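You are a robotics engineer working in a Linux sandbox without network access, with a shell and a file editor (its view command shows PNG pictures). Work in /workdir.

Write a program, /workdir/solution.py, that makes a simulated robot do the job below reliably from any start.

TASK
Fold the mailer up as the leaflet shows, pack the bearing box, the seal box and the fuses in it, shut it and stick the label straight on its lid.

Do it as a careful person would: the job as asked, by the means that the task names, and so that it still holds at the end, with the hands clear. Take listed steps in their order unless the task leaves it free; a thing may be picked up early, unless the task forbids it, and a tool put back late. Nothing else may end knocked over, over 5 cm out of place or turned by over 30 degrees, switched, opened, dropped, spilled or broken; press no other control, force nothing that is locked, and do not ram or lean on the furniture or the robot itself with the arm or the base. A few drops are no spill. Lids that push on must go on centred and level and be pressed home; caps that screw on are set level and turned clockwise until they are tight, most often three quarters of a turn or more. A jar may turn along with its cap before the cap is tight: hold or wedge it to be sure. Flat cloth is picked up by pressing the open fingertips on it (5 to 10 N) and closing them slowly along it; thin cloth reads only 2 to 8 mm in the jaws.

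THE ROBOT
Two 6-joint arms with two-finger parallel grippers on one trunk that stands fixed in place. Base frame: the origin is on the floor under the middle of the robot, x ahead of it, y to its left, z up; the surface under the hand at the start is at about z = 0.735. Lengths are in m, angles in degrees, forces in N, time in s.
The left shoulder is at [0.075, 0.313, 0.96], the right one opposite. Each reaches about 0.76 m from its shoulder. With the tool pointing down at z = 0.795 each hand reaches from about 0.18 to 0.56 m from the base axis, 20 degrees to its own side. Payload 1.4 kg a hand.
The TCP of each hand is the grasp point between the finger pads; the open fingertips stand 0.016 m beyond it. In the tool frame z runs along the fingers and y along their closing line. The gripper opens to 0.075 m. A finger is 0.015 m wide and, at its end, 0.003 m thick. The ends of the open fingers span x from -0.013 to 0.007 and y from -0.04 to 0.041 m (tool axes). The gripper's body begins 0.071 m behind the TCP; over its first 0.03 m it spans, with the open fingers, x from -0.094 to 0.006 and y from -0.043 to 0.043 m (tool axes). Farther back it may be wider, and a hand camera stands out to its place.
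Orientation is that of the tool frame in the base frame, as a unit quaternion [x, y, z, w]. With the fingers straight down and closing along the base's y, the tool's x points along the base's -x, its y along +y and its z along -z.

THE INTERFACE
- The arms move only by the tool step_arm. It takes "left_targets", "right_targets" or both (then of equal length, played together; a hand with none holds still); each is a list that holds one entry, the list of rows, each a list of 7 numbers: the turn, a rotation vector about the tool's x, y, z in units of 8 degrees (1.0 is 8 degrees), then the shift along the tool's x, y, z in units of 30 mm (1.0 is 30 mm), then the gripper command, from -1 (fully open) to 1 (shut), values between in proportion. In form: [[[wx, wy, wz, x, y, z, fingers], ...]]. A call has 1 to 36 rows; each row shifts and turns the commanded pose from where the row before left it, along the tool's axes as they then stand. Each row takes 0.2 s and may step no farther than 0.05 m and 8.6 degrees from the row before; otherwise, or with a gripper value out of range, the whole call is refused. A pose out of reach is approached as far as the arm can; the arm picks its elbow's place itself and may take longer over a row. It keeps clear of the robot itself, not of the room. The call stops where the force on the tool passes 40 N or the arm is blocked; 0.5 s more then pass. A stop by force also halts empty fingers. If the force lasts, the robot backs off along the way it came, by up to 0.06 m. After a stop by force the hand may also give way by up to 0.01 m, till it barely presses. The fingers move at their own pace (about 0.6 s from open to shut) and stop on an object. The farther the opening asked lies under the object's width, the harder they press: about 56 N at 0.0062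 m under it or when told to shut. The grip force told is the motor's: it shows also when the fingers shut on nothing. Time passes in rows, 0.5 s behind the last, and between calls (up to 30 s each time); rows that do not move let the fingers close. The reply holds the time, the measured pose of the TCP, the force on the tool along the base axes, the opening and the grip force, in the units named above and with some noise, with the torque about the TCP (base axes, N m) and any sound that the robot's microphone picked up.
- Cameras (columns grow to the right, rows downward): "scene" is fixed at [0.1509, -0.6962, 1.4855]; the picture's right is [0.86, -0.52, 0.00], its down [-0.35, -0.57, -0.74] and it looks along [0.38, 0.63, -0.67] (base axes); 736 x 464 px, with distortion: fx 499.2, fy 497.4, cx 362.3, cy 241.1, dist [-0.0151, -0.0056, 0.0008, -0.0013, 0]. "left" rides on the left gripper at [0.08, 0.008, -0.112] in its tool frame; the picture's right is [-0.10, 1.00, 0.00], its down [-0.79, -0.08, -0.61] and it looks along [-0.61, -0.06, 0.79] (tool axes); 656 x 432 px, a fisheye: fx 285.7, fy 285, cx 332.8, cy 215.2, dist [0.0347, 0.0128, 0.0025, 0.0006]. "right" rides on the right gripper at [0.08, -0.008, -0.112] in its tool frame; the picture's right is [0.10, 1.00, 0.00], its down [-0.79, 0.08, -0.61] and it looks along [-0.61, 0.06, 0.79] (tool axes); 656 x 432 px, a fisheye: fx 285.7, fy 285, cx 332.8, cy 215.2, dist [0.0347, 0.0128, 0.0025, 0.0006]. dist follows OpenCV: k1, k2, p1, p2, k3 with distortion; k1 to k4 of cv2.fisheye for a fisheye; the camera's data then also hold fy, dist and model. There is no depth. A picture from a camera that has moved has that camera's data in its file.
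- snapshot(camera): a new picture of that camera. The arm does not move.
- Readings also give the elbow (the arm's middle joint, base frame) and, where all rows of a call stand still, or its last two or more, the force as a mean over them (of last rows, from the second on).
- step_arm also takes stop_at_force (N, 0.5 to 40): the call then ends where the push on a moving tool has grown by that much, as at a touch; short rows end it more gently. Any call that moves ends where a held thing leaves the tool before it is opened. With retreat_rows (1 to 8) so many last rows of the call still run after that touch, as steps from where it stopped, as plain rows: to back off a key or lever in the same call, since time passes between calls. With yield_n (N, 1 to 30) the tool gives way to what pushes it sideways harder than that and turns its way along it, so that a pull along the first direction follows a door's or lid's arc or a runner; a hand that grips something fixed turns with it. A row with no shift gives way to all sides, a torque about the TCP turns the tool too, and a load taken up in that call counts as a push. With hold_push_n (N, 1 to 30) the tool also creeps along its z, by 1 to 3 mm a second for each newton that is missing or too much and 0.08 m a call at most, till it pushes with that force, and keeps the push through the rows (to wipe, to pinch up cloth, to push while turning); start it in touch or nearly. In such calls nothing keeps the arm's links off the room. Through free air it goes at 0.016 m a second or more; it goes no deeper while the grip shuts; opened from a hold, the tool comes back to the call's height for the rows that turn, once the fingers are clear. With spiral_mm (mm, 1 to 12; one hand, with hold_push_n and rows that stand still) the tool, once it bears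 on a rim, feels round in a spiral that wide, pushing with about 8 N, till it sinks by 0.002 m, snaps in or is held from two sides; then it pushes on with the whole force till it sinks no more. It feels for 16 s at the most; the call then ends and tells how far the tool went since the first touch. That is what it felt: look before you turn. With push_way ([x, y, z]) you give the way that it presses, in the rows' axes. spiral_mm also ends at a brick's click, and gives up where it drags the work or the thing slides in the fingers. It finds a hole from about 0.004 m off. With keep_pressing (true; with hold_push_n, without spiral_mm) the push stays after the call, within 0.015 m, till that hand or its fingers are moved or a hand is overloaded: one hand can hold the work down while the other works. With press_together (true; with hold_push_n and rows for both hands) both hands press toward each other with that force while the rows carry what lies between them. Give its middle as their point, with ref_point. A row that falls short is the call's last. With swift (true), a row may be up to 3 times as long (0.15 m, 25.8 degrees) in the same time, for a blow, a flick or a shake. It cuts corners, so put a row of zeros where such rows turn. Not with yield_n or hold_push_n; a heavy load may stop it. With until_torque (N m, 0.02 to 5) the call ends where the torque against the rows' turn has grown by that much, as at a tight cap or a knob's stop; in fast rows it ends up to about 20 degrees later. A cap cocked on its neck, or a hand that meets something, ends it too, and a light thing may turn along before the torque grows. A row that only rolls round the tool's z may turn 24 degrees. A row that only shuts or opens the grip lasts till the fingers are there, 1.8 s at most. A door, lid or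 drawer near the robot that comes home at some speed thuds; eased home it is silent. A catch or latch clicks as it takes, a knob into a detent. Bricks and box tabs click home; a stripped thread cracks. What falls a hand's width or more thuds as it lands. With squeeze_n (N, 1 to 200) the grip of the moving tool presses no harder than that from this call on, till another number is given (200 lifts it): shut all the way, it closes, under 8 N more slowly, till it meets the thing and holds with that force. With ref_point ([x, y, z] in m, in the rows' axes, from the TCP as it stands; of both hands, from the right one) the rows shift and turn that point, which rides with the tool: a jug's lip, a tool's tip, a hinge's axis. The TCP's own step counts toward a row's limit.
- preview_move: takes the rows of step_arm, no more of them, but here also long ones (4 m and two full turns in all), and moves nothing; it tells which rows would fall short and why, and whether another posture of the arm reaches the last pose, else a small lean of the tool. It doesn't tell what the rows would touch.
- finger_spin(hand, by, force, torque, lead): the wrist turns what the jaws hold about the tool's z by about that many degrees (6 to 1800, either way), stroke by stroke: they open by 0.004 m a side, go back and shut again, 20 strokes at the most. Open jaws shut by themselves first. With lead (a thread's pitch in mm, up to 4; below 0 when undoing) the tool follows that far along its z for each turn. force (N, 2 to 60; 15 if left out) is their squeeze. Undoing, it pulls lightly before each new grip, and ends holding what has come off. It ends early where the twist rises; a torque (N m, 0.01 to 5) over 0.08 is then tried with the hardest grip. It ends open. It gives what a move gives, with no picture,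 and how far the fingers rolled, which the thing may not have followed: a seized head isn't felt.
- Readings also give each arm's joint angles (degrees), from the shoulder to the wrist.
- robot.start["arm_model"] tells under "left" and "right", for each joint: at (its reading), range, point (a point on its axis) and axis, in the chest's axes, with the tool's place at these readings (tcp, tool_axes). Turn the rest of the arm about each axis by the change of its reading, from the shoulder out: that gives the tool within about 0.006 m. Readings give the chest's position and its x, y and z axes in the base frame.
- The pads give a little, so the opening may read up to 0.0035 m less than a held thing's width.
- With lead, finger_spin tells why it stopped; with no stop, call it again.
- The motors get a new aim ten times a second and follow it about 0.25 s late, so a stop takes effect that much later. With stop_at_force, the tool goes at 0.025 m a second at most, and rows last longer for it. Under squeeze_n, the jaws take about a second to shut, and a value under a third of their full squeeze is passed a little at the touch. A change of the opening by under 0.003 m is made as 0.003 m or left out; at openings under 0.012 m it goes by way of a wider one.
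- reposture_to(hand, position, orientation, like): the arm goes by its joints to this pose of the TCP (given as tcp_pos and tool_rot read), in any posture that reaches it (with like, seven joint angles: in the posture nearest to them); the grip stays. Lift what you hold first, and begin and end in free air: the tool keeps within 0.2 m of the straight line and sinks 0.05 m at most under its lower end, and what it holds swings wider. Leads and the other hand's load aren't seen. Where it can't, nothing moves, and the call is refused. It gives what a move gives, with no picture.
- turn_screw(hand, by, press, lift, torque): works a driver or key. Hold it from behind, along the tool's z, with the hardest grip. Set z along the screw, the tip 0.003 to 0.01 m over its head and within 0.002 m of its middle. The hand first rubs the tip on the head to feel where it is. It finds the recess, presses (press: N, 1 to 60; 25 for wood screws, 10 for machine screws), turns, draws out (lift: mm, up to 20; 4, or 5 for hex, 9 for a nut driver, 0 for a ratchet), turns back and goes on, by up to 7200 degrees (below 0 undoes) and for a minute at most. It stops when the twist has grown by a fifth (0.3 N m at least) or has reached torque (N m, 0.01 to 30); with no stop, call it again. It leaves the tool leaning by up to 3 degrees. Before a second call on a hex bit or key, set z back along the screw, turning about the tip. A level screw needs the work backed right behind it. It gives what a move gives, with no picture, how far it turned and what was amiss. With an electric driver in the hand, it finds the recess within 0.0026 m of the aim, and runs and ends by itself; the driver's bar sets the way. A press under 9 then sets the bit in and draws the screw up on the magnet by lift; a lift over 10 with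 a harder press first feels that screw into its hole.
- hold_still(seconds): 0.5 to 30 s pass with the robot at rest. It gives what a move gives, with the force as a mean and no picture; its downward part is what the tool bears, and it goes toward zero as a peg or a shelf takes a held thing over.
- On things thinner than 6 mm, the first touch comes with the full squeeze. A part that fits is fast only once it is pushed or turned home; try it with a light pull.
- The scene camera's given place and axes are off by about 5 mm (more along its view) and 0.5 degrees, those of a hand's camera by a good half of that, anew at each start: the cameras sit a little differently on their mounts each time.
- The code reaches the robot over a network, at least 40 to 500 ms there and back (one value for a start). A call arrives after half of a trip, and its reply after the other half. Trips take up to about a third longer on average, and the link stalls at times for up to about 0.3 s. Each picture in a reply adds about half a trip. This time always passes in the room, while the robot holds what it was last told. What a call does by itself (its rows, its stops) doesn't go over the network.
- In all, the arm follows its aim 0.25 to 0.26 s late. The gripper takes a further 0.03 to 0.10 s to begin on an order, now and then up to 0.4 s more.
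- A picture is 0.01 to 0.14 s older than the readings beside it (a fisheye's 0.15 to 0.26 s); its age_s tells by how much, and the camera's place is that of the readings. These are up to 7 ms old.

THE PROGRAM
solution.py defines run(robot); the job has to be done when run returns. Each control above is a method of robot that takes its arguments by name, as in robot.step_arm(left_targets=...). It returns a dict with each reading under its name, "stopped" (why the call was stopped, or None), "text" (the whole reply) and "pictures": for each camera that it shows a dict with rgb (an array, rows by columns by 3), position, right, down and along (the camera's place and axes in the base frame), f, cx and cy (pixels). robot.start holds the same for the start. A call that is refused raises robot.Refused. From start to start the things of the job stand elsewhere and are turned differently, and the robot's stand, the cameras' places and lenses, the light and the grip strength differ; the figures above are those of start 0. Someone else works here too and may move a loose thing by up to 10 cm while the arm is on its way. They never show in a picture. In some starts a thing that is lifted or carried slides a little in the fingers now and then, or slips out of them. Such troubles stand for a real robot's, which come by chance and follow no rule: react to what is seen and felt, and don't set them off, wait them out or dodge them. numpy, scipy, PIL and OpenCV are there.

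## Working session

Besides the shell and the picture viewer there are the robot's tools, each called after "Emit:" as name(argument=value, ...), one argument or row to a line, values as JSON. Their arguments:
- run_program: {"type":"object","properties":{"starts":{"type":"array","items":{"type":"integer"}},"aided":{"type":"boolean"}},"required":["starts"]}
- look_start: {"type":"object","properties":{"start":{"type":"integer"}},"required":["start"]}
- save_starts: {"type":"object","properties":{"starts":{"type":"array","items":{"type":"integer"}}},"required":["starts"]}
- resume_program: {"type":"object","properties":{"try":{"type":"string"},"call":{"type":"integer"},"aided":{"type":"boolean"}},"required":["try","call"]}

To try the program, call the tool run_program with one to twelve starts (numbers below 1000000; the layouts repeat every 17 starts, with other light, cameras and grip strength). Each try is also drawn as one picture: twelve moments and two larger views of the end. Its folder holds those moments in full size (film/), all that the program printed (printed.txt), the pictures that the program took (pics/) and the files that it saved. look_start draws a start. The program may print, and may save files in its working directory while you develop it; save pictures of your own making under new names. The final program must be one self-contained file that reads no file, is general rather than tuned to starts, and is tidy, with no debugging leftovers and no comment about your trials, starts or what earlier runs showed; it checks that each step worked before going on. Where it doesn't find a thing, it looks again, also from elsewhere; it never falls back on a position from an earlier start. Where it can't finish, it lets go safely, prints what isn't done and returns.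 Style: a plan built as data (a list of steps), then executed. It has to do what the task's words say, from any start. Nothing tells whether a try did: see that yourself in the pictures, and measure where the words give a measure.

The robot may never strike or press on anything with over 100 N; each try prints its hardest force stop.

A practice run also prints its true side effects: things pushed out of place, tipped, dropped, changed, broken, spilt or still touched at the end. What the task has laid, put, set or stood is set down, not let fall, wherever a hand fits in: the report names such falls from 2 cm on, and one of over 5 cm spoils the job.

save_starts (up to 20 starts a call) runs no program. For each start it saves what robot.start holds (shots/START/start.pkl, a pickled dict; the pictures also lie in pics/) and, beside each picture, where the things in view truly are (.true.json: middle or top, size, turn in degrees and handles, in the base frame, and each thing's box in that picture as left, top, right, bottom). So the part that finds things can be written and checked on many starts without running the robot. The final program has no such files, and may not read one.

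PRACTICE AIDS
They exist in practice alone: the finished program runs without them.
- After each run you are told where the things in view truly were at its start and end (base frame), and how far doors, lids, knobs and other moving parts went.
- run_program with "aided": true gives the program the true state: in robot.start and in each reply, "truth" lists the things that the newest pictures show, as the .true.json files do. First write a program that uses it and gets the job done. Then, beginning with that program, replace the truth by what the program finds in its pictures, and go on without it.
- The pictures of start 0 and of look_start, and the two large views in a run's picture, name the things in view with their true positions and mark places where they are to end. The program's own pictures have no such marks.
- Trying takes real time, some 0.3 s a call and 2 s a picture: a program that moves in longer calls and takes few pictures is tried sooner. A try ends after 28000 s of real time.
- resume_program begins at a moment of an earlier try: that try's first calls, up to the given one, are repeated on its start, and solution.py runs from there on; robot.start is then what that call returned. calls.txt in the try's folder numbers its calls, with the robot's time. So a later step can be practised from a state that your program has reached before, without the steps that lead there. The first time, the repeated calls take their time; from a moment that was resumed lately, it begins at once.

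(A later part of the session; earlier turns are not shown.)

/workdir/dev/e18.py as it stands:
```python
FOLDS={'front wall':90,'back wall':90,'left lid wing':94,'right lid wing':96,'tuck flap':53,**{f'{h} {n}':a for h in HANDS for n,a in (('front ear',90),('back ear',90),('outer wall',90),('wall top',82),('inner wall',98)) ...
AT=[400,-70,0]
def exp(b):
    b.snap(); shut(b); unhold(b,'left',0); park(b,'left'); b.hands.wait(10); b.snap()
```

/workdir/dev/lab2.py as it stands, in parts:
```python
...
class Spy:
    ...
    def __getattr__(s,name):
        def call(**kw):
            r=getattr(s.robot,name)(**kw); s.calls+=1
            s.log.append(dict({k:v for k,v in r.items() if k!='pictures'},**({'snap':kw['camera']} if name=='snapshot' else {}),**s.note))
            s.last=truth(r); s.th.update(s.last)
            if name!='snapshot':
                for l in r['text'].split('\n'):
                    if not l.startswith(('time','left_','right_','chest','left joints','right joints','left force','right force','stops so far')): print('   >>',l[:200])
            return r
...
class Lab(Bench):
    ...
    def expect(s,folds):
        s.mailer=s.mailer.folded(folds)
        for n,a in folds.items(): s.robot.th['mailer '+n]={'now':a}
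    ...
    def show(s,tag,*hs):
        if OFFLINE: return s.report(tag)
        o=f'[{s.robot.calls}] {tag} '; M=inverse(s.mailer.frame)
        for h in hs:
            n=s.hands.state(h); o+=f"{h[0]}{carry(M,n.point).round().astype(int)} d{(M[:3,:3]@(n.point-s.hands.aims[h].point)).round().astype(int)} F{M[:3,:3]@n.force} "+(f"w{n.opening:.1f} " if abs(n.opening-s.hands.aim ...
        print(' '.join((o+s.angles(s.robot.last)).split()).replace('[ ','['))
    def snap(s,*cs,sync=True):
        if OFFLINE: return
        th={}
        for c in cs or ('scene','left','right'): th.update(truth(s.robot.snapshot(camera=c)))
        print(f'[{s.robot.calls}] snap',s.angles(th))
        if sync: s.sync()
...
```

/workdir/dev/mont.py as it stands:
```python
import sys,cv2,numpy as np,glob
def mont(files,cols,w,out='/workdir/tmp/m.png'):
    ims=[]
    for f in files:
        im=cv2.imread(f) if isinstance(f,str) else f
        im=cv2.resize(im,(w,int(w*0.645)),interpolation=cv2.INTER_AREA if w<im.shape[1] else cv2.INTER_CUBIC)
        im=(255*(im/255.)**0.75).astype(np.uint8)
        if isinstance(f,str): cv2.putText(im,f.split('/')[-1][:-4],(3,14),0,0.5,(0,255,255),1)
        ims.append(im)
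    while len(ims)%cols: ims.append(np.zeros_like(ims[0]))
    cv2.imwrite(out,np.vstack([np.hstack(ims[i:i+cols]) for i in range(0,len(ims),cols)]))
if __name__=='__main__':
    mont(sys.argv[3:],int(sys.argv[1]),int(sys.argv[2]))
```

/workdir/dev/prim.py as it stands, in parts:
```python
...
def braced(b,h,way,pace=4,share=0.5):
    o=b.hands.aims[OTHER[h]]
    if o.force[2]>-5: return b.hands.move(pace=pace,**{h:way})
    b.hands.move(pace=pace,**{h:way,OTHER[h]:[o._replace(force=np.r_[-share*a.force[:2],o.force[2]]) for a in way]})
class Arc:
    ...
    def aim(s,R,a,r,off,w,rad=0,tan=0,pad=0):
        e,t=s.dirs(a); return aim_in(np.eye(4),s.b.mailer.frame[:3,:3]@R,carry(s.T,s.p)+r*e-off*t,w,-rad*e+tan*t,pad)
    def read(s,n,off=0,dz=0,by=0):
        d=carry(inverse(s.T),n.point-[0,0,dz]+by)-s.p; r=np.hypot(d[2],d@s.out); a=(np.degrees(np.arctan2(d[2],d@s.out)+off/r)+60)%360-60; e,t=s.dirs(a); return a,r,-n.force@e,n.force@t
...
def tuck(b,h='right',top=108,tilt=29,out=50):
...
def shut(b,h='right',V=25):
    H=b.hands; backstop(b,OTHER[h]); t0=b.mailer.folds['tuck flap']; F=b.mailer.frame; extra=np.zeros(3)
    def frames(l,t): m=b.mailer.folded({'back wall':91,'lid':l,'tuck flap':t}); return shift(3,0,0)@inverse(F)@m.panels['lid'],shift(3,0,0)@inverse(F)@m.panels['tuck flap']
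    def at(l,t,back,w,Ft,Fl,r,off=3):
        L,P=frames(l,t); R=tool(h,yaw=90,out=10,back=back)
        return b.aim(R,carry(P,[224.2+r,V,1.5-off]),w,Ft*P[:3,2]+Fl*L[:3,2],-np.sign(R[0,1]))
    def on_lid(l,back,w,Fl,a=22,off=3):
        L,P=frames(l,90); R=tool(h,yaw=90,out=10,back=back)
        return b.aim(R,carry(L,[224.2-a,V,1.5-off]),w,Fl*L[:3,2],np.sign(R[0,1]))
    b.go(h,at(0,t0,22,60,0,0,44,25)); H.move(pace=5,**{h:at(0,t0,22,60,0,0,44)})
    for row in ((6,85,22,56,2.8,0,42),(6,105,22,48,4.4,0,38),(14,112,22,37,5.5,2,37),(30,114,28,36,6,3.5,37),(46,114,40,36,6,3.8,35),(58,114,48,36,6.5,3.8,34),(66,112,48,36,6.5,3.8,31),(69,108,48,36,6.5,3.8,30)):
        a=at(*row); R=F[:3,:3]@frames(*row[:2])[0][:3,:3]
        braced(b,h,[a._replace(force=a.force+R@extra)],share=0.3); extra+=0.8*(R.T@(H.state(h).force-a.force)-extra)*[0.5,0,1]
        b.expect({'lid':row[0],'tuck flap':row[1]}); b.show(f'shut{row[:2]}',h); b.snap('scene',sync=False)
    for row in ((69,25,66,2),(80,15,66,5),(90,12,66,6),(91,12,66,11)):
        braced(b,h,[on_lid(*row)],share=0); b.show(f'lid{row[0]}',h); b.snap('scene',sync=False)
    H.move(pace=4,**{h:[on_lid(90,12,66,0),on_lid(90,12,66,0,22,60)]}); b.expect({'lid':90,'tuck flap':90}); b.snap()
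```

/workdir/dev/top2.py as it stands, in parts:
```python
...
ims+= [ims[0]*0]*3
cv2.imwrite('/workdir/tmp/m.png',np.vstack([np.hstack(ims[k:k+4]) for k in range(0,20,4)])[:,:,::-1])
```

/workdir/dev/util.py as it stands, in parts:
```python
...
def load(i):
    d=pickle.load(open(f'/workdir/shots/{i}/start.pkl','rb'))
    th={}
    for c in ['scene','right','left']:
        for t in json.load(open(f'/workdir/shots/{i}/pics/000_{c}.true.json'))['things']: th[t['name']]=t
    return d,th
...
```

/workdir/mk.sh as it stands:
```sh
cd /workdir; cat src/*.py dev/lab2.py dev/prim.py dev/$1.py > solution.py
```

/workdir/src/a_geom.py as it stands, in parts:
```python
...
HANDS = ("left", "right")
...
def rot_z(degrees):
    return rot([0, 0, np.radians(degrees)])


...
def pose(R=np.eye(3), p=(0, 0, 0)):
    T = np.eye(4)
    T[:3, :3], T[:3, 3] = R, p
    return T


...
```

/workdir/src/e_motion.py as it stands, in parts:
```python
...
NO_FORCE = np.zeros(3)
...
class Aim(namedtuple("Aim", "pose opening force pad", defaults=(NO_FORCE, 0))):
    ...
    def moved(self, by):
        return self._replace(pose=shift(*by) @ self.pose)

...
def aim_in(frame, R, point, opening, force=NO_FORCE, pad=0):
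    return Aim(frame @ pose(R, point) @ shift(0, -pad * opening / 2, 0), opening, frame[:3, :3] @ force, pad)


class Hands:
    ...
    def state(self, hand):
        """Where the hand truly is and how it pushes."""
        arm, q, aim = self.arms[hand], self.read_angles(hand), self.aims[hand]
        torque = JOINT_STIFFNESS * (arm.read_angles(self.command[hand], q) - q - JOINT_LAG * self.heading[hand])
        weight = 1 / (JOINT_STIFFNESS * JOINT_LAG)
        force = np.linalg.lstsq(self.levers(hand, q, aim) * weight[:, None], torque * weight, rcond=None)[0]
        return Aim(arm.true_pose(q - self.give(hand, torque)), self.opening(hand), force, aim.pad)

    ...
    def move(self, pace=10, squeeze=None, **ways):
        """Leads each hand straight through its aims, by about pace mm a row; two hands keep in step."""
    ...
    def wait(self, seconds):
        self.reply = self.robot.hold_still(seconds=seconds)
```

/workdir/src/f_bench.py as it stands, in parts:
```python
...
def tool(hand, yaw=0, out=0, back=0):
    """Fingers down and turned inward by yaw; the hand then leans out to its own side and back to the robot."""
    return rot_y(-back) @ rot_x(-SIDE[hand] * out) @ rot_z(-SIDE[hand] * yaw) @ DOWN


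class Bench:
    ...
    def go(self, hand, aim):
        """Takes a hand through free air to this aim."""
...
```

Emit:
resume_program(
  try="044_start0",
  call=238,
  aided=true,
)

```text
start 0: the program ran to its end; ended at 690 s after 43 calls; force stops 0; side effects: pk mailer lid is still touched; pk mailer flap is still touched; picture: runs/046_start0/film.png
truly, at the start (base frame, m): mailer middle [0.364, -0.08, 0.736], turned -92.0 degrees; bearing box middle [0.63, 0.273, 0.753], turned 65.0 degrees; mailer inside top [0.368, -0.08, 0.738], turned -92.0 degrees; seal box middle [0.562, 0.324, 0.758], turned 54.0 degrees; fuses middle [0.493, 0.375, 0.755], turned 64.0 degrees; label middle [0.409, -0.417, 0.81], turned -79.0 degrees; mailer front wall middle [0.279, -0.077, 0.736], turned to 0.0 degrees (shut 90.0, open 0.0); mailer right front ear middle [0.276, -0.192, 0.736], turned to -0.0 degrees (shut 90.0, open 0.0); mailer right outer wall middle [0.36, -0.202, 0.736], turned to -0.0 degrees (shut 90.0, open 0.0); mailer right wall top middle [0.358, -0.235, 0.736], turned to 0.0 degrees (shut 90.0, open 0.0); mailer back wall middle [0.449, -0.083, 0.736], turned to -0.0 degrees (shut 90.0, open 0.0); mailer right inner wall middle [0.357, -0.267, 0.736], turned to 0.0 degrees (shut 90.0, open 0.0); mailer right back ear middle [0.444, -0.198, 0.736], turned to 0.0 degrees (shut 90.0, open 0.0); mailer left front ear middle [0.283, 0.038, 0.736], turned to -0.0 degrees (shut 90.0, open 0.0); mailer left outer wall middle [0.368, 0.042, 0.736], turned to -0.0 degrees (shut 90.0, open 0.0); mailer left wall top middle [0.369, 0.075, 0.736], turned to 0.0 degrees (shut 90.0, open 0.0)
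truly, at the end (base frame, m): mailer middle [0.369, -0.065, 0.736], turned -90.0 degrees; bearing box middle [0.63, 0.273, 0.753], turned 65.0 degrees; mailer inside top [0.373, -0.065, 0.738], turned -90.0 degrees; seal box middle [0.562, 0.324, 0.758], turned 54.0 degrees; fuses middle [0.493, 0.375, 0.755], turned 64.0 degrees; label middle [0.409, -0.417, 0.81], turned -79.0 degrees; mailer tuck flap middle [0.332, -0.065, 0.866], turned to 79.2 degrees (shut 90.0, open 0.0); mailer lid middle [0.39, -0.065, 0.837], turned to 39.4 degrees (shut 90.0, open 0.0); mailer left lid wing middle [0.373, 0.016, 0.824], turned to 93.4 degrees (shut 90.0, open 0.0); mailer left wall top middle [0.369, 0.025, 0.795], turned to 81.0 degrees (shut 90.0, open 0.0); mailer front wall middle [0.313, -0.065, 0.765], turned to 89.5 degrees (shut 90.0, open 0.0); mailer right lid wing middle [0.373, -0.145, 0.824], turned to 95.3 degrees (shut 90.0, open 0.0); mailer left inner wall middle [0.369, 0.021, 0.767], turned to 98.2 degrees (shut 90.0, open 0.0); mailer left outer wall middle [0.369, 0.028, 0.766], turned to 89.6 degrees (shut 90.0, open 0.0); mailer back wall middle [0.425, -0.065, 0.766], turned to 90.8 degrees (shut 90.0, open 0.0); mailer right wall top middle [0.369, -0.155, 0.795], turned to 80.8 degrees (shut 90.0, open 0.0)
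truly, parts that move: mailer front wall turns from 90 (shut) to 0 (open) degrees: 0 at the start, 0 to 90.3 on the way, 89.5 at the end; mailer right front ear turns from 90 (shut) to 0 (open) degrees: -0 at the start, -0 to 89.5 on the way, 89.5 at the end; mailer right outer wall turns from 90 (shut) to 0 (open) degrees: -0 at the start, -0 to 89.6 on the way, 89.6 at the end; mailer right wall top turns from 90 (shut) to 0 (open) degrees: 0 at the start, 0 to 80.8 on the way, 80.8 at the end; mailer back wall turns from 90 (shut) to 0 (open) degrees: -0 at the start, -0 to 91.3 on the way, 90.8 at the end; mailer right inner wall turns from 90 (shut) to 0 (open) degrees: 0 at the start, 0 to 98.6 on the way, 98.4 at the end; mailer right back ear turns from 90 (shut) to 0 (open) degrees: 0 at the start, 0 to 89.5 on the way, 89.5 at the end; mailer left front ear turns from 90 (shut) to 0 (open) degrees: -0 at the start, -0 to 89.5 on the way, 89.5 at the end
[3] snap fw=90 lfe=90 liw=98 llw=94 low=90 lwt=81 l=2 rlw=95 rwt=81 tf=53
[6] stop l[63 46 0] d[-1 1 0] F[0.3 -0.4 -13. ] bw=90 M[-2 0 1] 1 t0
[9] shut(6, 85) r[3 25 170] d[0 0 0] F[-1.3 -0.3 0. ] w57.2 l=11 tf=79 M[-2 0 1] 1 t0
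[10] snap rbe=90 riw=99 M[-2  0  1] 1 t0
[11] shut(6, 105) r[9 25 160] d[0 0 3] F[-0. -0.1 -1.7] w46.8 l=9 tf=102 M[-2 0 1] 1 t0
[12] snap  M[-2  0  1] 1 t0
[13] shut(14, 112) r[-3 25 148] d[-1 0 2] F[-0.6 -0.2 -2.4] w35.6 bw=91 l=17 tf=114 M[-2 0 1] 1 t0
[14] snap  M[-2  0  1] 1 t0
[15] shut(30, 114) r[-26 24 126] d[-5 -1 1] F[-0.4 -0.2 -3. ] l=30 M[-2 0 1] 1 t0
[16] snap  M[-2  0  1] 1 t0
[17] shut(46, 114) r[-40 24 102] d[-4 -1 -1] F[1.2 -0. -3.5] l=45 M[-2 0 1] 1 t0
[18] snap  M[-2  0  1] 1 t0
[19] shut(58, 114) r[-45 23 81] d[-3 -2 -1] F[2.1 -0.1 -2.8] l=56 M[-2 0 1] 1 t0
[20] snap  M[-2  0  1] 1 t0
[21] shut(66, 112) r[-48 24 72] d[-2 -1 1] F[3.9 0.1 -4.7] l=62 M[-2 0 1] 1 t0
[22] snap  M[-2  0  1] 1 t0
[23] shut(69, 108) r[-52 22 62] d[-3 -3 -5] F[3.2 -0.3 -4.7] l=70 tf=108 M[-1 -1 1] 2 t0
[24] snap  M[-1 -1  1] 2 t0
[25] lid69 r[-23 23 95] d[0 -2 3] F[-0.9 0.1 -2.7] l=63 tf=77 M[-6 -1 1] 1 t0
[26] snap  M[-6 -1  1] 1 t0
[27] lid80 r[-16 23 97] d[12 -2 21] F[1. 1.4 -13. ] w68.4 l=67 tf=71 M[-5 0 6] 1 t5
[28] snap  M[-5  0  6] 1 t5
[29] lid90 r[-16 23 95] d[13 -2 34] F[5.8 2. -21.5] w69.8 l=69 tf=67 M[-5 -1 6] 1 t4
[30] snap  M[-5 -1  6] 1 t4
[31] lid91 r[-17 22 90] d[12 -3 31] F[6.2 1.7 -26.4] w70.9 l=72 rfe=90 tf=63 M[-4 -1 6] 2 t4
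[32] snap  M[-4 -1  6] 2 t4
   >> stopped in row 14 (right hand): the held thing left the tool; the commanded pose is now the measured one
[37] snap l=40 row=90 tf=79 M[-31   4   1] 0 t0
[43] snap
```

```bash
cd /workdir && sed -i 's/for row in ((69,25,66,2),(80,15,66,5),(90,12,66,6),(91,12,66,11)):/for row in ((76,36,38,6),(82,20,44,6),(90,10,54,6),(91,10,54,11)):/; s/on_lid(90,12,66,0),on_lid(90,12,66,0,22,60)/on_lid(90,10,54,0),on_lid(90,10,54,0,22,60)/' dev/prim.py; sh mk.sh e18
```

```text
(no output)
```

Emit:
resume_program(
  try="044_start0",
  call=238,
  aided=true,
)

```text
start 0: the program ran to its end; ended at 688 s after 42 calls; force stops 0; side effects: none; picture: runs/047_start0/film.png
truly, at the start (base frame, m): mailer middle [0.364, -0.08, 0.736], turned -92.0 degrees; bearing box middle [0.63, 0.273, 0.753], turned 65.0 degrees; mailer inside top [0.368, -0.08, 0.738], turned -92.0 degrees; seal box middle [0.562, 0.324, 0.758], turned 54.0 degrees; fuses middle [0.493, 0.375, 0.755], turned 64.0 degrees; label middle [0.409, -0.417, 0.81], turned -79.0 degrees; mailer front wall middle [0.279, -0.077, 0.736], turned to 0.0 degrees (shut 90.0, open 0.0); mailer right front ear middle [0.276, -0.192, 0.736], turned to -0.0 degrees (shut 90.0, open 0.0); mailer right outer wall middle [0.36, -0.202, 0.736], turned to -0.0 degrees (shut 90.0, open 0.0); mailer right wall top middle [0.358, -0.235, 0.736], turned to 0.0 degrees (shut 90.0, open 0.0); mailer back wall middle [0.449, -0.083, 0.736], turned to -0.0 degrees (shut 90.0, open 0.0); mailer right inner wall middle [0.357, -0.267, 0.736], turned to 0.0 degrees (shut 90.0, open 0.0); mailer right back ear middle [0.444, -0.198, 0.736], turned to 0.0 degrees (shut 90.0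, open 0.0); mailer left front ear middle [0.283, 0.038, 0.736], turned to -0.0 degrees (shut 90.0, open 0.0); mailer left outer wall middle [0.368, 0.042, 0.736], turned to -0.0 degrees (shut 90.0, open 0.0); mailer left wall top middle [0.369, 0.075, 0.736], turned to 0.0 degrees (shut 90.0, open 0.0)
truly, at the end (base frame, m): mailer middle [0.381, -0.071, 0.736], turned -87.0 degrees; bearing box middle [0.63, 0.273, 0.753], turned 65.0 degrees; seal box middle [0.562, 0.324, 0.758], turned 54.0 degrees; fuses middle [0.493, 0.375, 0.755], turned 64.0 degrees; label middle [0.409, -0.417, 0.81], turned -79.0 degrees; mailer lid middle [0.383, -0.071, 0.804], turned to 79.5 degrees (shut 90.0, open 0.0); mailer tuck flap middle [0.329, -0.074, 0.788], turned to 97.5 degrees (shut 90.0, open 0.0); mailer front wall middle [0.324, -0.074, 0.765], turned to 88.6 degrees (shut 90.0, open 0.0); mailer left wall top middle [0.377, 0.019, 0.795], turned to 81.0 degrees (shut 90.0, open 0.0); mailer left lid wing middle [0.375, 0.009, 0.783], turned to 93.4 degrees (shut 90.0, open 0.0); mailer left front ear middle [0.345, 0.017, 0.765], turned to 89.5 degrees (shut 90.0, open 0.0); mailer left outer wall middle [0.377, 0.022, 0.766], turned to 89.6 degrees (shut 90.0, open 0.0); mailer right lid wing middle [0.383, -0.151, 0.783], turned to 95.3 degrees (shut 90.0, open 0.0); mailer right wall top middle [0.386, -0.161, 0.795], turned to 80.7 degrees (shut 90.0, open 0.0); mailer back wall middle [0.438, -0.068, 0.766], turned to 90.5 degrees (shut 90.0, open 0.0); mailer right front ear middle [0.354, -0.163, 0.765], turned to 89.5 degrees (shut 90.0, open 0.0)
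truly, parts that move: mailer front wall turns from 90 (shut) to 0 (open) degrees: 0 at the start, 0 to 90.3 on the way, 88.6 at the end; mailer right front ear turns from 90 (shut) to 0 (open) degrees: -0 at the start, -0 to 89.5 on the way, 89.5 at the end; mailer right outer wall turns from 90 (shut) to 0 (open) degrees: -0 at the start, -0 to -0 on the way, -0 at the end; mailer right wall top turns from 90 (shut) to 0 (open) degrees: 0 at the start, 0 to 80.7 on the way, 80.7 at the end; mailer back wall turns from 90 (shut) to 0 (open) degrees: -0 at the start, -0 to 91.3 on the way, 90.5 at the end; mailer right inner wall turns from 90 (shut) to 0 (open) degrees: 0 at the start, 0 to 98.6 on the way, 98.5 at the end; mailer right back ear turns from 90 (shut) to 0 (open) degrees: 0 at the start, 0 to 89.5 on the way, 89.5 at the end; mailer left front ear turns from 90 (shut) to 0 (open) degrees: -0 at the start, -0 to 89.5 on the way, 89.5 at the end
[3] snap fw=90 lfe=90 liw=98 llw=94 low=90 lwt=81 l=2 rlw=95 rwt=81 tf=53
[6] stop l[63 47 0] d[-1 2 0] F[0.2 -0.6 -13.4] bw=90 M[-3 0 1] 1 t0
[9] shut(6, 85) r[2 25 169] d[-1 0 0] F[-0.9 -0.2 -0.5] w57.2 l=12 tf=79 M[-3 0 1] 1 t0
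[10] snap rbe=90 riw=99 M[-3  0  1] 1 t0
[11] shut(6, 105) r[9 25 160] d[1 0 3] F[0.5 -0. -2.7] w46.8 l=9 tf=102 M[-3 0 1] 1 t0
[12] snap  M[-3  0  1] 1 t0
[13] shut(14, 112) r[-1 25 149] d[0 0 3] F[-0.3 -0.1 -3.1] bw=91 l=16 tf=115 M[-3 0 1] 1 t0
[14] snap  M[-3  0  1] 1 t0
[15] shut(30, 114) r[-26 25 123] d[-4 0 -2] F[-0.1 -0.2 -3.2] l=30 tf=117 M[-3 0 1] 1 t0
[16] snap  M[-3  0  1] 1 t0
[17] shut(46, 114) r[-37 23 100] d[-1 -2 -2] F[-0.6 -0.4 -1.2] l=45 M[-2 0 1] 1 t0
[18] snap  M[-2  0  1] 1 t0
[19] shut(58, 114) r[-44 24 83] d[-1 -1 0] F[1.6 -0.1 -2.8] l=55 M[-2 0 1] 1 t0
[20] snap  M[-2  0  1] 1 t0
[21] shut(66, 112) r[-48 24 72] d[-2 -1 1] F[3. 0. -4.8] l=62 tf=114 M[-2 0 1] 1 t0
[22] snap  M[-2  0  1] 1 t0
[23] shut(69, 108) r[-53 23 61] d[-4 -2 -6] F[2.1 -0.4 -4.2] l=71 tf=107 M[-1 -1 1] 1 t0
[24] snap  M[-1 -1  1] 1 t0
[25] lid76 r[-27 24 84] d[-1 -1 2] F[-1.3 -0.1 -6.2] fw=88 l=74 tf=100 M[-2 -1 3] 1 t1
[26] snap  M[-2 -1  3] 1 t1
[27] lid82 r[-23 25 77] d[6 0 4] F[-2.5 -0.1 -5.1] l=77 M[-8 0 2] 2 t0
[28] snap  M[-8  0  2] 2 t0
[29] lid90 r[-13 24 74] d[17 -1 13] F[-1.9 0.6 -6.8] tf=97 M[-9 0 2] 2 t0
[30] snap rfe=90 M[-9  0  2] 2 t0
[31] lid91 r[-12 25 73] d[17 0 13] F[-1.5 0.5 -11.3] l=80 M[-9 0 1] 2 t0
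[32] snap  M[-9  0  1] 2 t0
[36] snap  M[-20  -2   1] 3 t0
[42] snap
```

```bash
cd /workdir && python3 - <<'EOF'
p=open('dev/prim.py').read()
p=p[:p.index("    for row in ((76,36,38,6)")]
p+='''    braced(b,h,[on_lid(76,36,38,6)],share=0); b.show('lid',h)
    n=H.state(h)._replace(force=NO_FORCE,opening=40); H.move(pace=5,**{h:[n.moved([0,0,3]),n.moved([-5,0,60])._replace(opening=50)]}); b.expect({'lid':74,'tuck flap':100}); b.snap()
def press_lid(b,h='right'):
    H=b.hands; R=tool(h,back=8); b.go(h,b.aim(R,[-38,0,115],50))
    for N in (4,8,14):
        H.move(pace=4,**{h:[b.aim(R,[-40,0,90],50,[0,0,-2])][N>4:]+[b.aim(R,[-42,0,61],50,[0,0,-N])]}); b.show('press',h); b.snap('scene',sync=False)
    H.move(pace=6,**{h:[b.aim(R,[-42,0,62],50),b.aim(R,[-42,0,130],50)]}); b.snap()
'''
open('dev/prim.py','w').write(p)
EOF
sed -i "s/park(b,'left'); b.hands/park(b,'left'); b.snap(); press_lid(b); b.hands/" dev/e18.py; sh mk.sh e18
```

```text
(no output)
```

Emit:
resume_program(
  try="044_start0",
  call=238,
  aided=true,
)

```text
start 0: the program ran to its end; ended at 700 s after 49 calls; force stops 0; side effects: none; picture: runs/048_start0/film.png
truly, at the start (base frame, m): mailer middle [0.364, -0.08, 0.736], turned -92.0 degrees; bearing box middle [0.63, 0.273, 0.753], turned 65.0 degrees; mailer inside top [0.368, -0.08, 0.738], turned -92.0 degrees; seal box middle [0.562, 0.324, 0.758], turned 54.0 degrees; fuses middle [0.493, 0.375, 0.755], turned 64.0 degrees; label middle [0.409, -0.417, 0.81], turned -79.0 degrees; mailer front wall middle [0.279, -0.077, 0.736], turned to 0.0 degrees (shut 90.0, open 0.0); mailer right front ear middle [0.276, -0.192, 0.736], turned to -0.0 degrees (shut 90.0, open 0.0); mailer right outer wall middle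 [0.36, -0.202, 0.736], turned to -0.0 degrees (shut 90.0, open 0.0); mailer right wall top middle [0.358, -0.235, 0.736], turned to 0.0 degrees (shut 90.0, open 0.0); mailer back wall middle [0.449, -0.083, 0.736], turned to -0.0 degrees (shut 90.0, open 0.0); mailer right inner wall middle [0.357, -0.267, 0.736], turned to 0.0 degrees (shut 90.0, open 0.0); mailer right back ear middle [0.444, -0.198, 0.736], turned to 0.0 degrees (shut 90.0, open 0.0); mailer left front ear middle [0.283, 0.038, 0.736], turned to -0.0 degrees (shut 90.0, open 0.0); mailer left outer wall middle [0.368, 0.042, 0.736], turned to -0.0 degrees (shut 90.0, open 0.0); mailer left wall top middle [0.369, 0.075, 0.736], turned to 0.0 degrees (shut 90.0, open 0.0)
truly, at the end (base frame, m): bearing box middle [0.63, 0.273, 0.753], turned 65.0 degrees; seal box middle [0.562, 0.324, 0.758], turned 54.0 degrees; fuses middle [0.493, 0.375, 0.755], turned 64.0 degrees; label middle [0.409, -0.417, 0.81], turned -79.0 degrees; mailer lid middle [0.398, -0.069, 0.792], turned to 91.4 degrees (shut 90.0, open 0.0); mailer front wall middle [0.341, -0.071, 0.765], turned to 89.3 degrees (shut 90.0, open 0.0); mailer tuck flap middle [0.344, -0.071, 0.764], turned to 88.2 degrees (shut 90.0, open 0.0); mailer right wall top middle [0.4, -0.159, 0.795], turned to 80.6 degrees (shut 90.0, open 0.0); mailer left wall top middle [0.395, 0.021, 0.795], turned to 81.0 degrees (shut 90.0, open 0.0); mailer right lid wing middle [0.401, -0.149, 0.771], turned to 95.4 degrees (shut 90.0, open 0.0); mailer right inner wall middle [0.4, -0.155, 0.767], turned to 98.6 degrees (shut 90.0, open 0.0); mailer left inner wall middle [0.395, 0.017, 0.767], turned to 98.2 degrees (shut 90.0, open 0.0); mailer right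 outer wall middle [0.4, -0.162, 0.766], turned to 89.6 degrees (shut 90.0, open 0.0); mailer back wall middle [0.453, -0.067, 0.766], turned to 91.0 degrees (shut 90.0, open 0.0); mailer left outer wall middle [0.395, 0.025, 0.766], turned to 89.6 degrees (shut 90.0, open 0.0); spares board middle [0.562, 0.324, 0.739], turned 61.0 degrees
truly, parts that move: mailer front wall turns from 90 (shut) to 0 (open) degrees: 0 at the start, 0 to 90.3 on the way, 89.3 at the end; mailer right front ear turns from 90 (shut) to 0 (open) degrees: -0 at the start, -0 to 89.5 on the way, 89.5 at the end; mailer right outer wall turns from 90 (shut) to 0 (open) degrees: -0 at the start, -0 to 89.6 on the way, 89.6 at the end; mailer right wall top turns from 90 (shut) to 0 (open) degrees: 0 at the start, 0 to 80.6 on the way, 80.6 at the end; mailer back wall turns from 90 (shut) to 0 (open) degrees: -0 at the start, -0 to 91.3 on the way, 91 at the end; mailer right inner wall turns from 90 (shut) to 0 (open) degrees: 0 at the start, 0 to 98.6 on the way, 98.6 at the end; mailer right back ear turns from 90 (shut) to 0 (open) degrees: 0 at the start, 0 to 89.5 on the way, 89.5 at the end; mailer left front ear turns from 90 (shut) to 0 (open) degrees: -0 at the start, -0 to 89.5 on the way, 89.5 at the end
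[3] snap fw=90 lfe=90 liw=98 llw=94 low=90 lwt=81 l=2 rlw=95 rwt=81 tf=53
[6] stop l[63 47 0] d[-1 2 0] F[0.3 -0.5 -13. ] bw=90 M[-2 0 1] 1 t0
[9] shut(6, 85) r[1 26 169] d[-2 1 -1] F[-1.7 -0.6 1.3] l=12 tf=81 M[-2 0 1] 1 t0
[10] snap rbe=90 riw=99 M[-2  0  1] 1 t0
[11] shut(6, 105) r[8 25 159] d[-1 0 2] F[0. -0.2 -1.5] w46.8 bw=91 l=9 tf=103 M[-2 0 1] 1 t0
[12] snap  M[-2  0  1] 1 t0
[13] shut(14, 112) r[-4 26 149] d[-2 1 3] F[-0.3 -0.1 -3. ] w35.6 l=17 tf=111 M[-2 0 1] 1 t0
[14] snap  M[-2  0  1] 1 t0
[15] shut(30, 114) r[-31 25 121] d[-9 0 -4] F[0.4 -0.3 -2.8] l=33 M[-2 0 1] 1 t0
[16] snap  M[-2  0  1] 1 t0
[17] shut(46, 114) r[-41 23 99] d[-5 -2 -3] F[1.3 -0.1 -2.1] l=47 tf=113 M[-2 0 1] 1 t0
[18] snap  M[-2  0  1] 1 t0
[19] shut(58, 114) r[-45 23 80] d[-2 -2 -2] F[1.9 -0.2 -1.3] l=57 tf=117 M[-2 0 1] 1 t0
[20] snap  M[-2  0  1] 1 t0
[21] shut(66, 112) r[-47 24 74] d[-1 -1 3] F[2.8 -0. -2.6] l=61 M[-2 0 1] 1 t0
[22] snap  M[-2  0  1] 1 t0
[23] shut(69, 108) r[-49 23 67] d[0 -2 0] F[3. -0. -4.] l=66 tf=113 M[-2 0 1] 1 t0
[24] snap  M[-2  0  1] 1 t0
[25] lid r[-27 24 84] d[-1 -1 2] F[-0.8 0.1 -7. ] fw=88 l=74 tf=100 M[-2 0 2] 1 t1
[29] snap rfe=90 row=90 M[-4  0  1] 2 t0
[34] snap 
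[36] press r[-47 -1 57] d[-5 -1 -4] F[0.3 -0.3 -0.8] l=91 tf=88
[37] snap 
[38] press r[-47 -1 57] d[-5 -1 -4] F[0.2 -0.3 -3.9]
[39] snap 
[40] press r[-47 -1 57] d[-5 -1 -4] F[0.1 -0.3 -10. ]
[41] snap 
[45] snap 
[49] snap
```

```bash
cd /workdir
python3 - <<'EOF'
import sys; sys.path.insert(0,'dev')
from util import *
for i in (0,3,7):
    d,th=load(i)
    for n,t in th.items():
        if not n.startswith('mailer ') or 'inside' in n or n=='mailer lid': print(i,t)
names=set()
for i in range(17): names|=set(load(i)[1])
print(names)
EOF
tail -3 runs/048_start0/calls.txt
```

```text
0 {'name': 'mailer', 'centre': [0.364, -0.08, 0.736], 'size': [0.186, 0.113, 0.003], 'yaw': -92.0, 'tilt': 0, 'foot_top_z': [0.735, 0.738], 'box': [-6, 152, 69, 211]}
0 {'name': 'bearing box', 'centre': [0.63, 0.273, 0.753], 'size': [0.055, 0.055, 0.019], 'yaw': 65.0, 'tilt': 0, 'foot_top_z': [0.744, 0.763]}
0 {'name': 'mailer inside', 'top': [0.368, -0.08, 0.738], 'size': [0.142, 0.086], 'yaw': -92.0}
0 {'name': 'seal box', 'centre': [0.562, 0.324, 0.758], 'size': [0.044, 0.044, 0.028], 'yaw': 54.0, 'tilt': 0, 'foot_top_z': [0.744, 0.772]}
0 {'name': 'fuses', 'centre': [0.493, 0.375, 0.755], 'size': [0.062, 0.03, 0.022], 'yaw': 64.0, 'tilt': 0, 'foot_top_z': [0.744, 0.766], 'box': [210, 221, 227, 243]}
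0 {'name': 'label', 'centre': [0.409, -0.417, 0.81], 'size': [0.06, 0.08, 0.0], 'yaw': -79.0, 'tilt': 0, 'foot_top_z': [0.809, 0.811]}
3 {'name': 'mailer', 'centre': [0.344, -0.024, 0.736], 'size': [0.186, 0.113, 0.003], 'yaw': -75.0, 'tilt': 0, 'foot_top_z': [0.735, 0.738], 'box': [88, 54, 234, 183]}
3 {'name': 'bearing box', 'centre': [0.376, 0.42, 0.753], 'size': [0.055, 0.055, 0.019], 'yaw': -172.0, 'tilt': 0, 'foot_top_z': [0.744, 0.763], 'box': [450, 106, 499, 158]}
3 {'name': 'mailer inside', 'top': [0.348, -0.023, 0.738], 'size': [0.142, 0.086], 'yaw': -75.0}
3 {'name': 'seal box', 'centre': [0.37, 0.334, 0.758], 'size': [0.044, 0.044, 0.028], 'yaw': 177.0, 'tilt': 0, 'foot_top_z': [0.744, 0.772], 'box': [395, 108, 442, 149]}
3 {'name': 'fuses', 'centre': [0.364, 0.249, 0.755], 'size': [0.062, 0.03, 0.022], 'yaw': -173.0, 'tilt': 0, 'foot_top_z': [0.744, 0.766], 'box': [335, 97, 367, 151]}
3 {'name': 'label', 'centre': [0.329, -0.431, 0.81], 'size': [0.06, 0.08, 0.0], 'yaw': -91.0, 'tilt': 0, 'foot_top_z': [0.809, 0.811]}
3 {'name': 'spares board', 'centre': [0.37, 0.334, 0.739], 'size': [0.15, 0.26, 0.009], 'yaw': -176.0, 'tilt': 0, 'foot_top_z': [0.735, 0.744], 'box': [307, 53, 517, 187]}
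7 {'name': 'mailer', 'centre': [0.343, 0.021, 0.736], 'size': [0.186, 0.113, 0.003], 'yaw': -64.0, 'tilt': 0, 'foot_top_z': [0.735, 0.738], 'box': [74, 159, 148, 241]}
7 {'name': 'bearing box', 'centre': [0.547, 0.353, 0.753], 'size': [0.055, 0.055, 0.019], 'yaw': 85.0, 'tilt': 0, 'foot_top_z': [0.744, 0.763], 'box': [267, 255, 290, 281]}
7 {'name': 'mailer inside', 'top': [0.347, 0.023, 0.738], 'size': [0.142, 0.086], 'yaw': -64.0}
7 {'name': 'seal box', 'centre': [0.465, 0.378, 0.758], 'size': [0.044, 0.044, 0.028], 'yaw': 74.0, 'tilt': 0, 'foot_top_z': [0.744, 0.772], 'box': [266, 226, 287, 255]}
7 {'name': 'fuses', 'centre': [0.383, 0.402, 0.755], 'size': [0.062, 0.03, 0.022], 'yaw': 84.0, 'tilt': 0, 'foot_top_z': [0.744, 0.766], 'box': [264, 191, 296, 214]}
7 {'name': 'label', 'centre': [0.422, -0.311, 0.81], 'size': [0.06, 0.08, 0.0], 'yaw': -98.0, 'tilt': 0, 'foot_top_z': [0.809, 0.811], 'box': [27, 251, 47, 273]}
{'mailer tuck flap', 'mailer right lid wing', 'mailer right front ear', 'label feeder', 'mailer inside', 'mailer', 'mailer left front ear', 'fuses', 'mailer right outer wall', 'mailer left wall top', 'mailer right wall top', 'bearing box', 'seal box', 'label', 'mailer lid', 'spares board', 'mailer left back ear', 'mailer right back ear', 'mailer front wall', 'mailer left lid wing', 'mailer right inner wall', 'mailer back wall', 'mailer left outer wall', 'mailer left inner wall'}
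285 699.4 s snapshot
286 699.7 s snapshot
287 700.0 s snapshot
```

View /workdir/runs/048_start0/film.png

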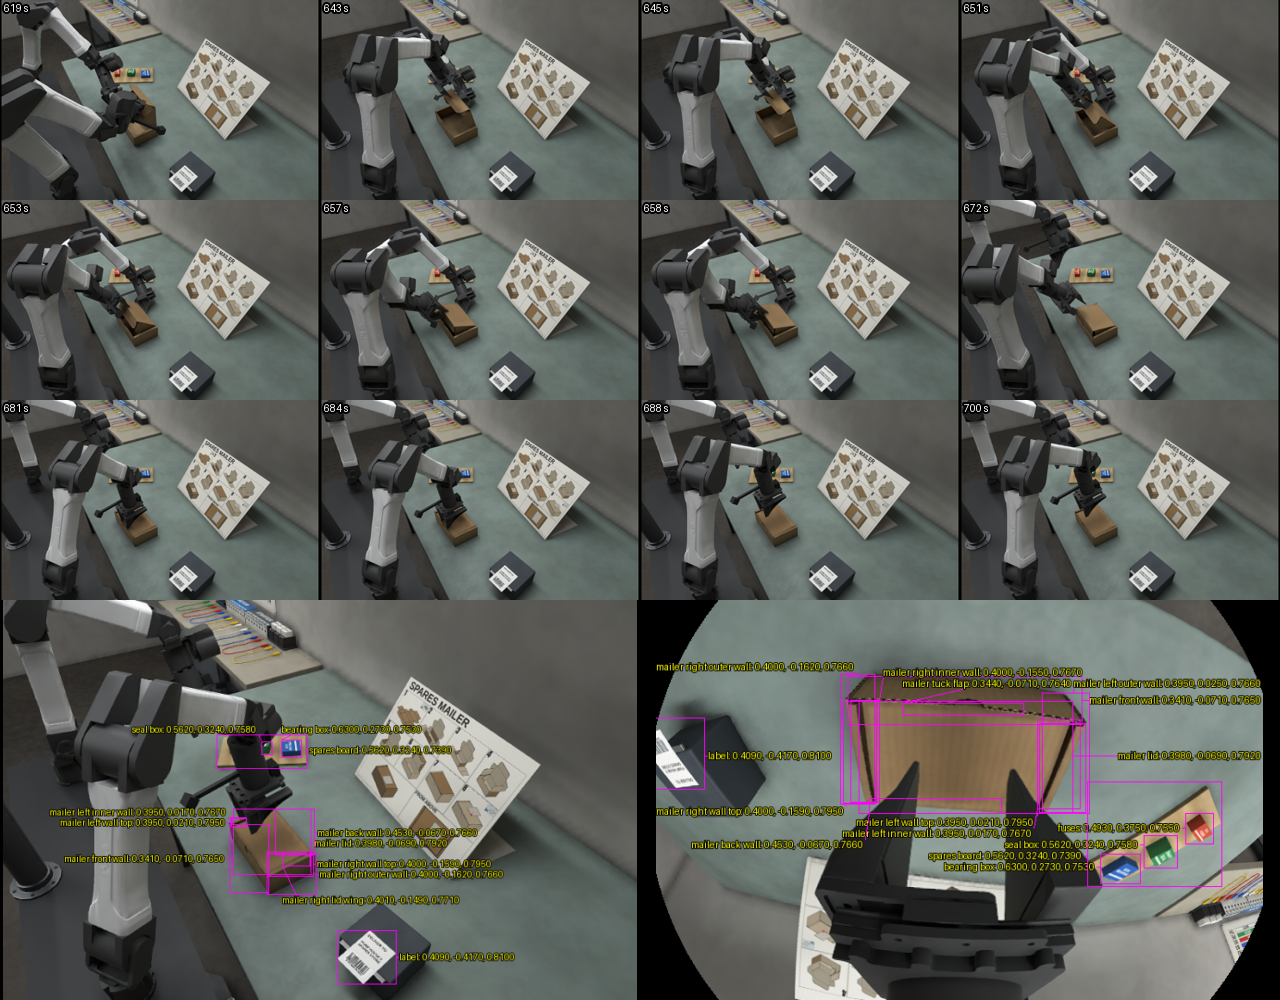

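```bash
cd /workdir && python3 - <<'EOF'
import sys; sys.path.insert(0,'dev')
from util import *
tiles=[]
for i in range(17):
    d,th=load(i); im=d['pictures']['scene']['rgb']; g=im.min(2)
    m=cv2.morphologyEx((g>0.8*np.percentile(g,99)).astype(np.uint8),cv2.MORPH_CLOSE,np.ones((5,5)))
    m[:,:250]=0
    cs,_=cv2.findContours(m,cv2.RETR_EXTERNAL,cv2.CHAIN_APPROX_SIMPLE); c=max(cs,key=cv2.contourArea); x,y,w,h=cv2.boundingRect(c); s=max(w,h)
    t=cv2.resize(im[y:y+s,x:x+s],(380,380),interpolation=cv2.INTER_CUBIC)[:,:,::-1].copy(); cv2.putText(t,str(i),(5,25),0,0.9,(0,255,255),2); tiles.append(t)
cv2.imwrite('tmp/m.png',np.vstack([np.hstack(tiles[k:k+4]) for k in (0,4,8)]))
EOF
cat > dev/e19.py <<'EOF'
FOLDS={'front wall':90,'back wall':90,'left lid wing':94,'right lid wing':96,'tuck flap':90,'lid':90,**{f'{h} {n}':a for h in HANDS for n,a in (('front ear',90),('back ear',90),('outer wall',90),('wall top',82),('inner wall',98))}}
AT=[398,-70,0]
def exp(b):
    b.snap(); L=pose(rot_z(11),[409,-417,810]); h='right'
    for R,p in ((tool(h,back=0),[20,0,45]),(tool(h,back=30),[-20,0,30]),(tool(h,yaw=90,back=75),[-60,0,0]),(tool(h,yaw=90,back=60),[-60,-20,-40])):
        try: b.go(h,aim_in(L,R,p,70)); b.hands.wait(.5); b.snap(h)
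        except Trouble as e: print(e)
    print(b.robot.th['label'],b.robot.th.get('label feeder'))
EOF
sh mk.sh e19
```

```text
(no output)
```

View /workdir/tmp/m.png

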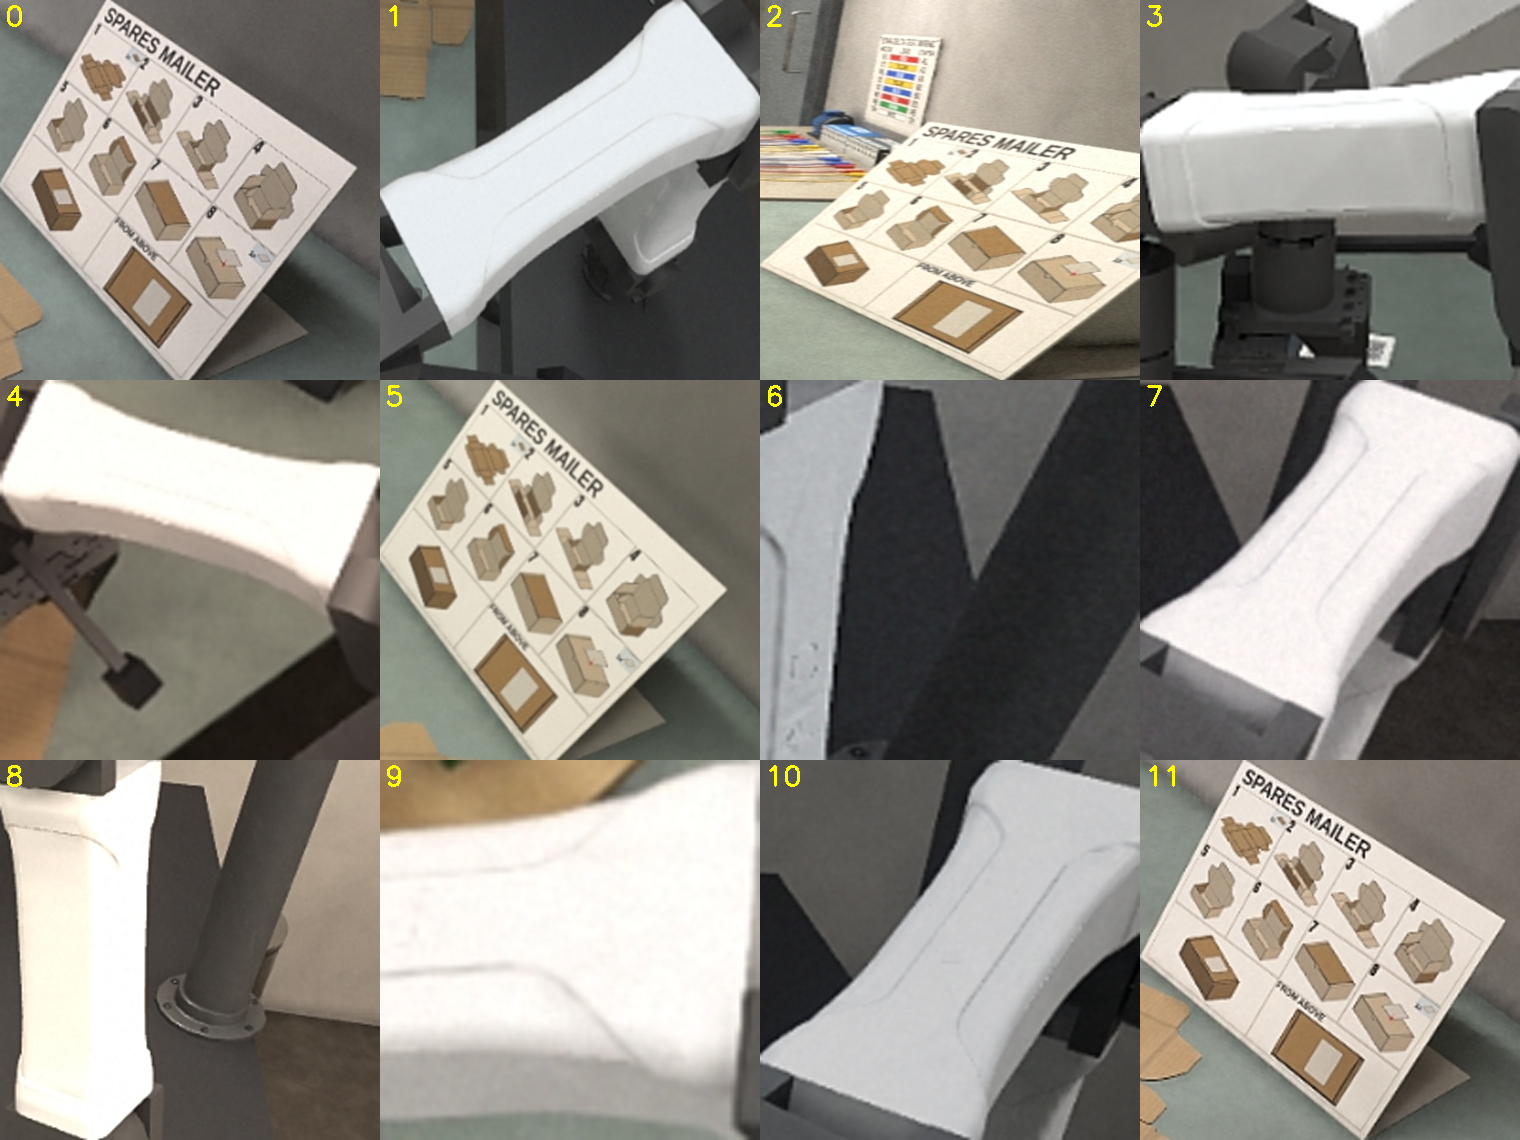

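Emit:
resume_program(
  try="048_start0",
  call=287,
  aided=true,
)

```text
start 0: the program ran to its end; ended at 710 s after 9 calls; force stops 0; side effects: none; picture: runs/049_start0/film.png
truly, at the start (base frame, m): mailer middle [0.364, -0.08, 0.736], turned -92.0 degrees; bearing box middle [0.63, 0.273, 0.753], turned 65.0 degrees; mailer inside top [0.368, -0.08, 0.738], turned -92.0 degrees; seal box middle [0.562, 0.324, 0.758], turned 54.0 degrees; fuses middle [0.493, 0.375, 0.755], turned 64.0 degrees; label middle [0.409, -0.417, 0.81], turned -79.0 degrees; mailer front wall middle [0.279, -0.077, 0.736], turned to 0.0 degrees (shut 90.0, open 0.0); mailer right front ear middle [0.276, -0.192, 0.736], turned to -0.0 degrees (shut 90.0, open 0.0); mailer right outer wall middle [0.36, -0.202, 0.736], turned to -0.0 degrees (shut 90.0, open 0.0); mailer right wall top middle [0.358, -0.235, 0.736], turned to 0.0 degrees (shut 90.0, open 0.0); mailer back wall middle [0.449, -0.083, 0.736], turned to -0.0 degrees (shut 90.0, open 0.0); mailer right inner wall middle [0.357, -0.267, 0.736], turned to 0.0 degrees (shut 90.0, open 0.0); mailer right back ear middle [0.444, -0.198, 0.736], turned to 0.0 degrees (shut 90.0, open 0.0); mailer left front ear middle [0.283, 0.038, 0.736], turned to -0.0 degrees (shut 90.0, open 0.0); mailer left outer wall middle [0.368, 0.042, 0.736], turned to -0.0 degrees (shut 90.0, open 0.0); mailer left wall top middle [0.369, 0.075, 0.736], turned to 0.0 degrees (shut 90.0, open 0.0)
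truly, at the end (base frame, m): mailer middle [0.398, -0.069, 0.736], turned -88.0 degrees; bearing box middle [0.63, 0.273, 0.753], turned 65.0 degrees; seal box middle [0.562, 0.324, 0.758], turned 54.0 degrees; fuses middle [0.493, 0.375, 0.755], turned 64.0 degrees; label middle [0.409, -0.417, 0.81], turned -79.0 degrees; label feeder middle [0.451, -0.409, 0.772], turned -79.0 degrees; mailer left wall top middle [0.395, 0.021, 0.795], turned to 81.0 degrees (shut 90.0, open 0.0); mailer left outer wall middle [0.395, 0.025, 0.766], turned to 89.6 degrees (shut 90.0, open 0.0); mailer left inner wall middle [0.395, 0.017, 0.767], turned to 98.2 degrees (shut 90.0, open 0.0); mailer right wall top middle [0.4, -0.159, 0.795], turned to 80.6 degrees (shut 90.0, open 0.0); mailer right outer wall middle [0.4, -0.162, 0.766], turned to 89.6 degrees (shut 90.0, open 0.0); mailer right inner wall middle [0.4, -0.155, 0.767], turned to 98.6 degrees (shut 90.0, open 0.0); spares board middle [0.562, 0.324, 0.739], turned 61.0 degrees; mailer lid middle [0.398, -0.069, 0.792], turned to 91.4 degrees (shut 90.0, open 0.0); mailer front wall middle [0.341, -0.071, 0.765], turned to 89.3 degrees (shut 90.0, open 0.0)
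truly, parts that move: mailer front wall turns from 90 (shut) to 0 (open) degrees: 0 at the start, 0 to 90.3 on the way, 89.3 at the end; mailer right front ear turns from 90 (shut) to 0 (open) degrees: -0 at the start, -0 to 89.5 on the way, 89.5 at the end; mailer right outer wall turns from 90 (shut) to 0 (open) degrees: -0 at the start, -0 to 89.6 on the way, 89.6 at the end; mailer right wall top turns from 90 (shut) to 0 (open) degrees: 0 at the start, 0 to 80.6 on the way, 80.6 at the end; mailer back wall turns from 90 (shut) to 0 (open) degrees: -0 at the start, -0 to 91.3 on the way, 91 at the end; mailer right inner wall turns from 90 (shut) to 0 (open) degrees: 0 at the start, 0 to 98.6 on the way, 98.6 at the end; mailer right back ear turns from 90 (shut) to 0 (open) degrees: 0 at the start, 0 to 89.5 on the way, 89.5 at the end; mailer left front ear turns from 90 (shut) to 0 (open) degrees: -0 at the start, -0 to 89.5 on the way, 89.5 at the end
[3] snap bw=91 fw=89 liw=98 llw=93 low=90 lwt=81 l=91 rfe=90 riw=99 rlw=95 row=90 rwt=81 tf=88
[6] snap lfe=90
[9] snap 
the right hand finds no way to its aim
the right hand finds no way to its aim
{'name': 'label', 'centre': [0.409, -0.417, 0.81], 'size': [0.06, 0.08, 0.0], 'yaw': -79.0, 'tilt': 0, 'foot_top_z': [0.809, 0.811]} {'name': 'label feeder', 'centre': [0.451, -0.409, 0.772], 'size': [0.12, 0.118, 0.075], 'yaw': -79.0, 'tilt': 0, 'foot_top_z': [0.735, 0.81]}
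```

```bash
cd /workdir && python3 dev/mont.py 2 900 $(ls runs/049_start0/pics/*right.png | tail -4)
```

```text
(no output)
```

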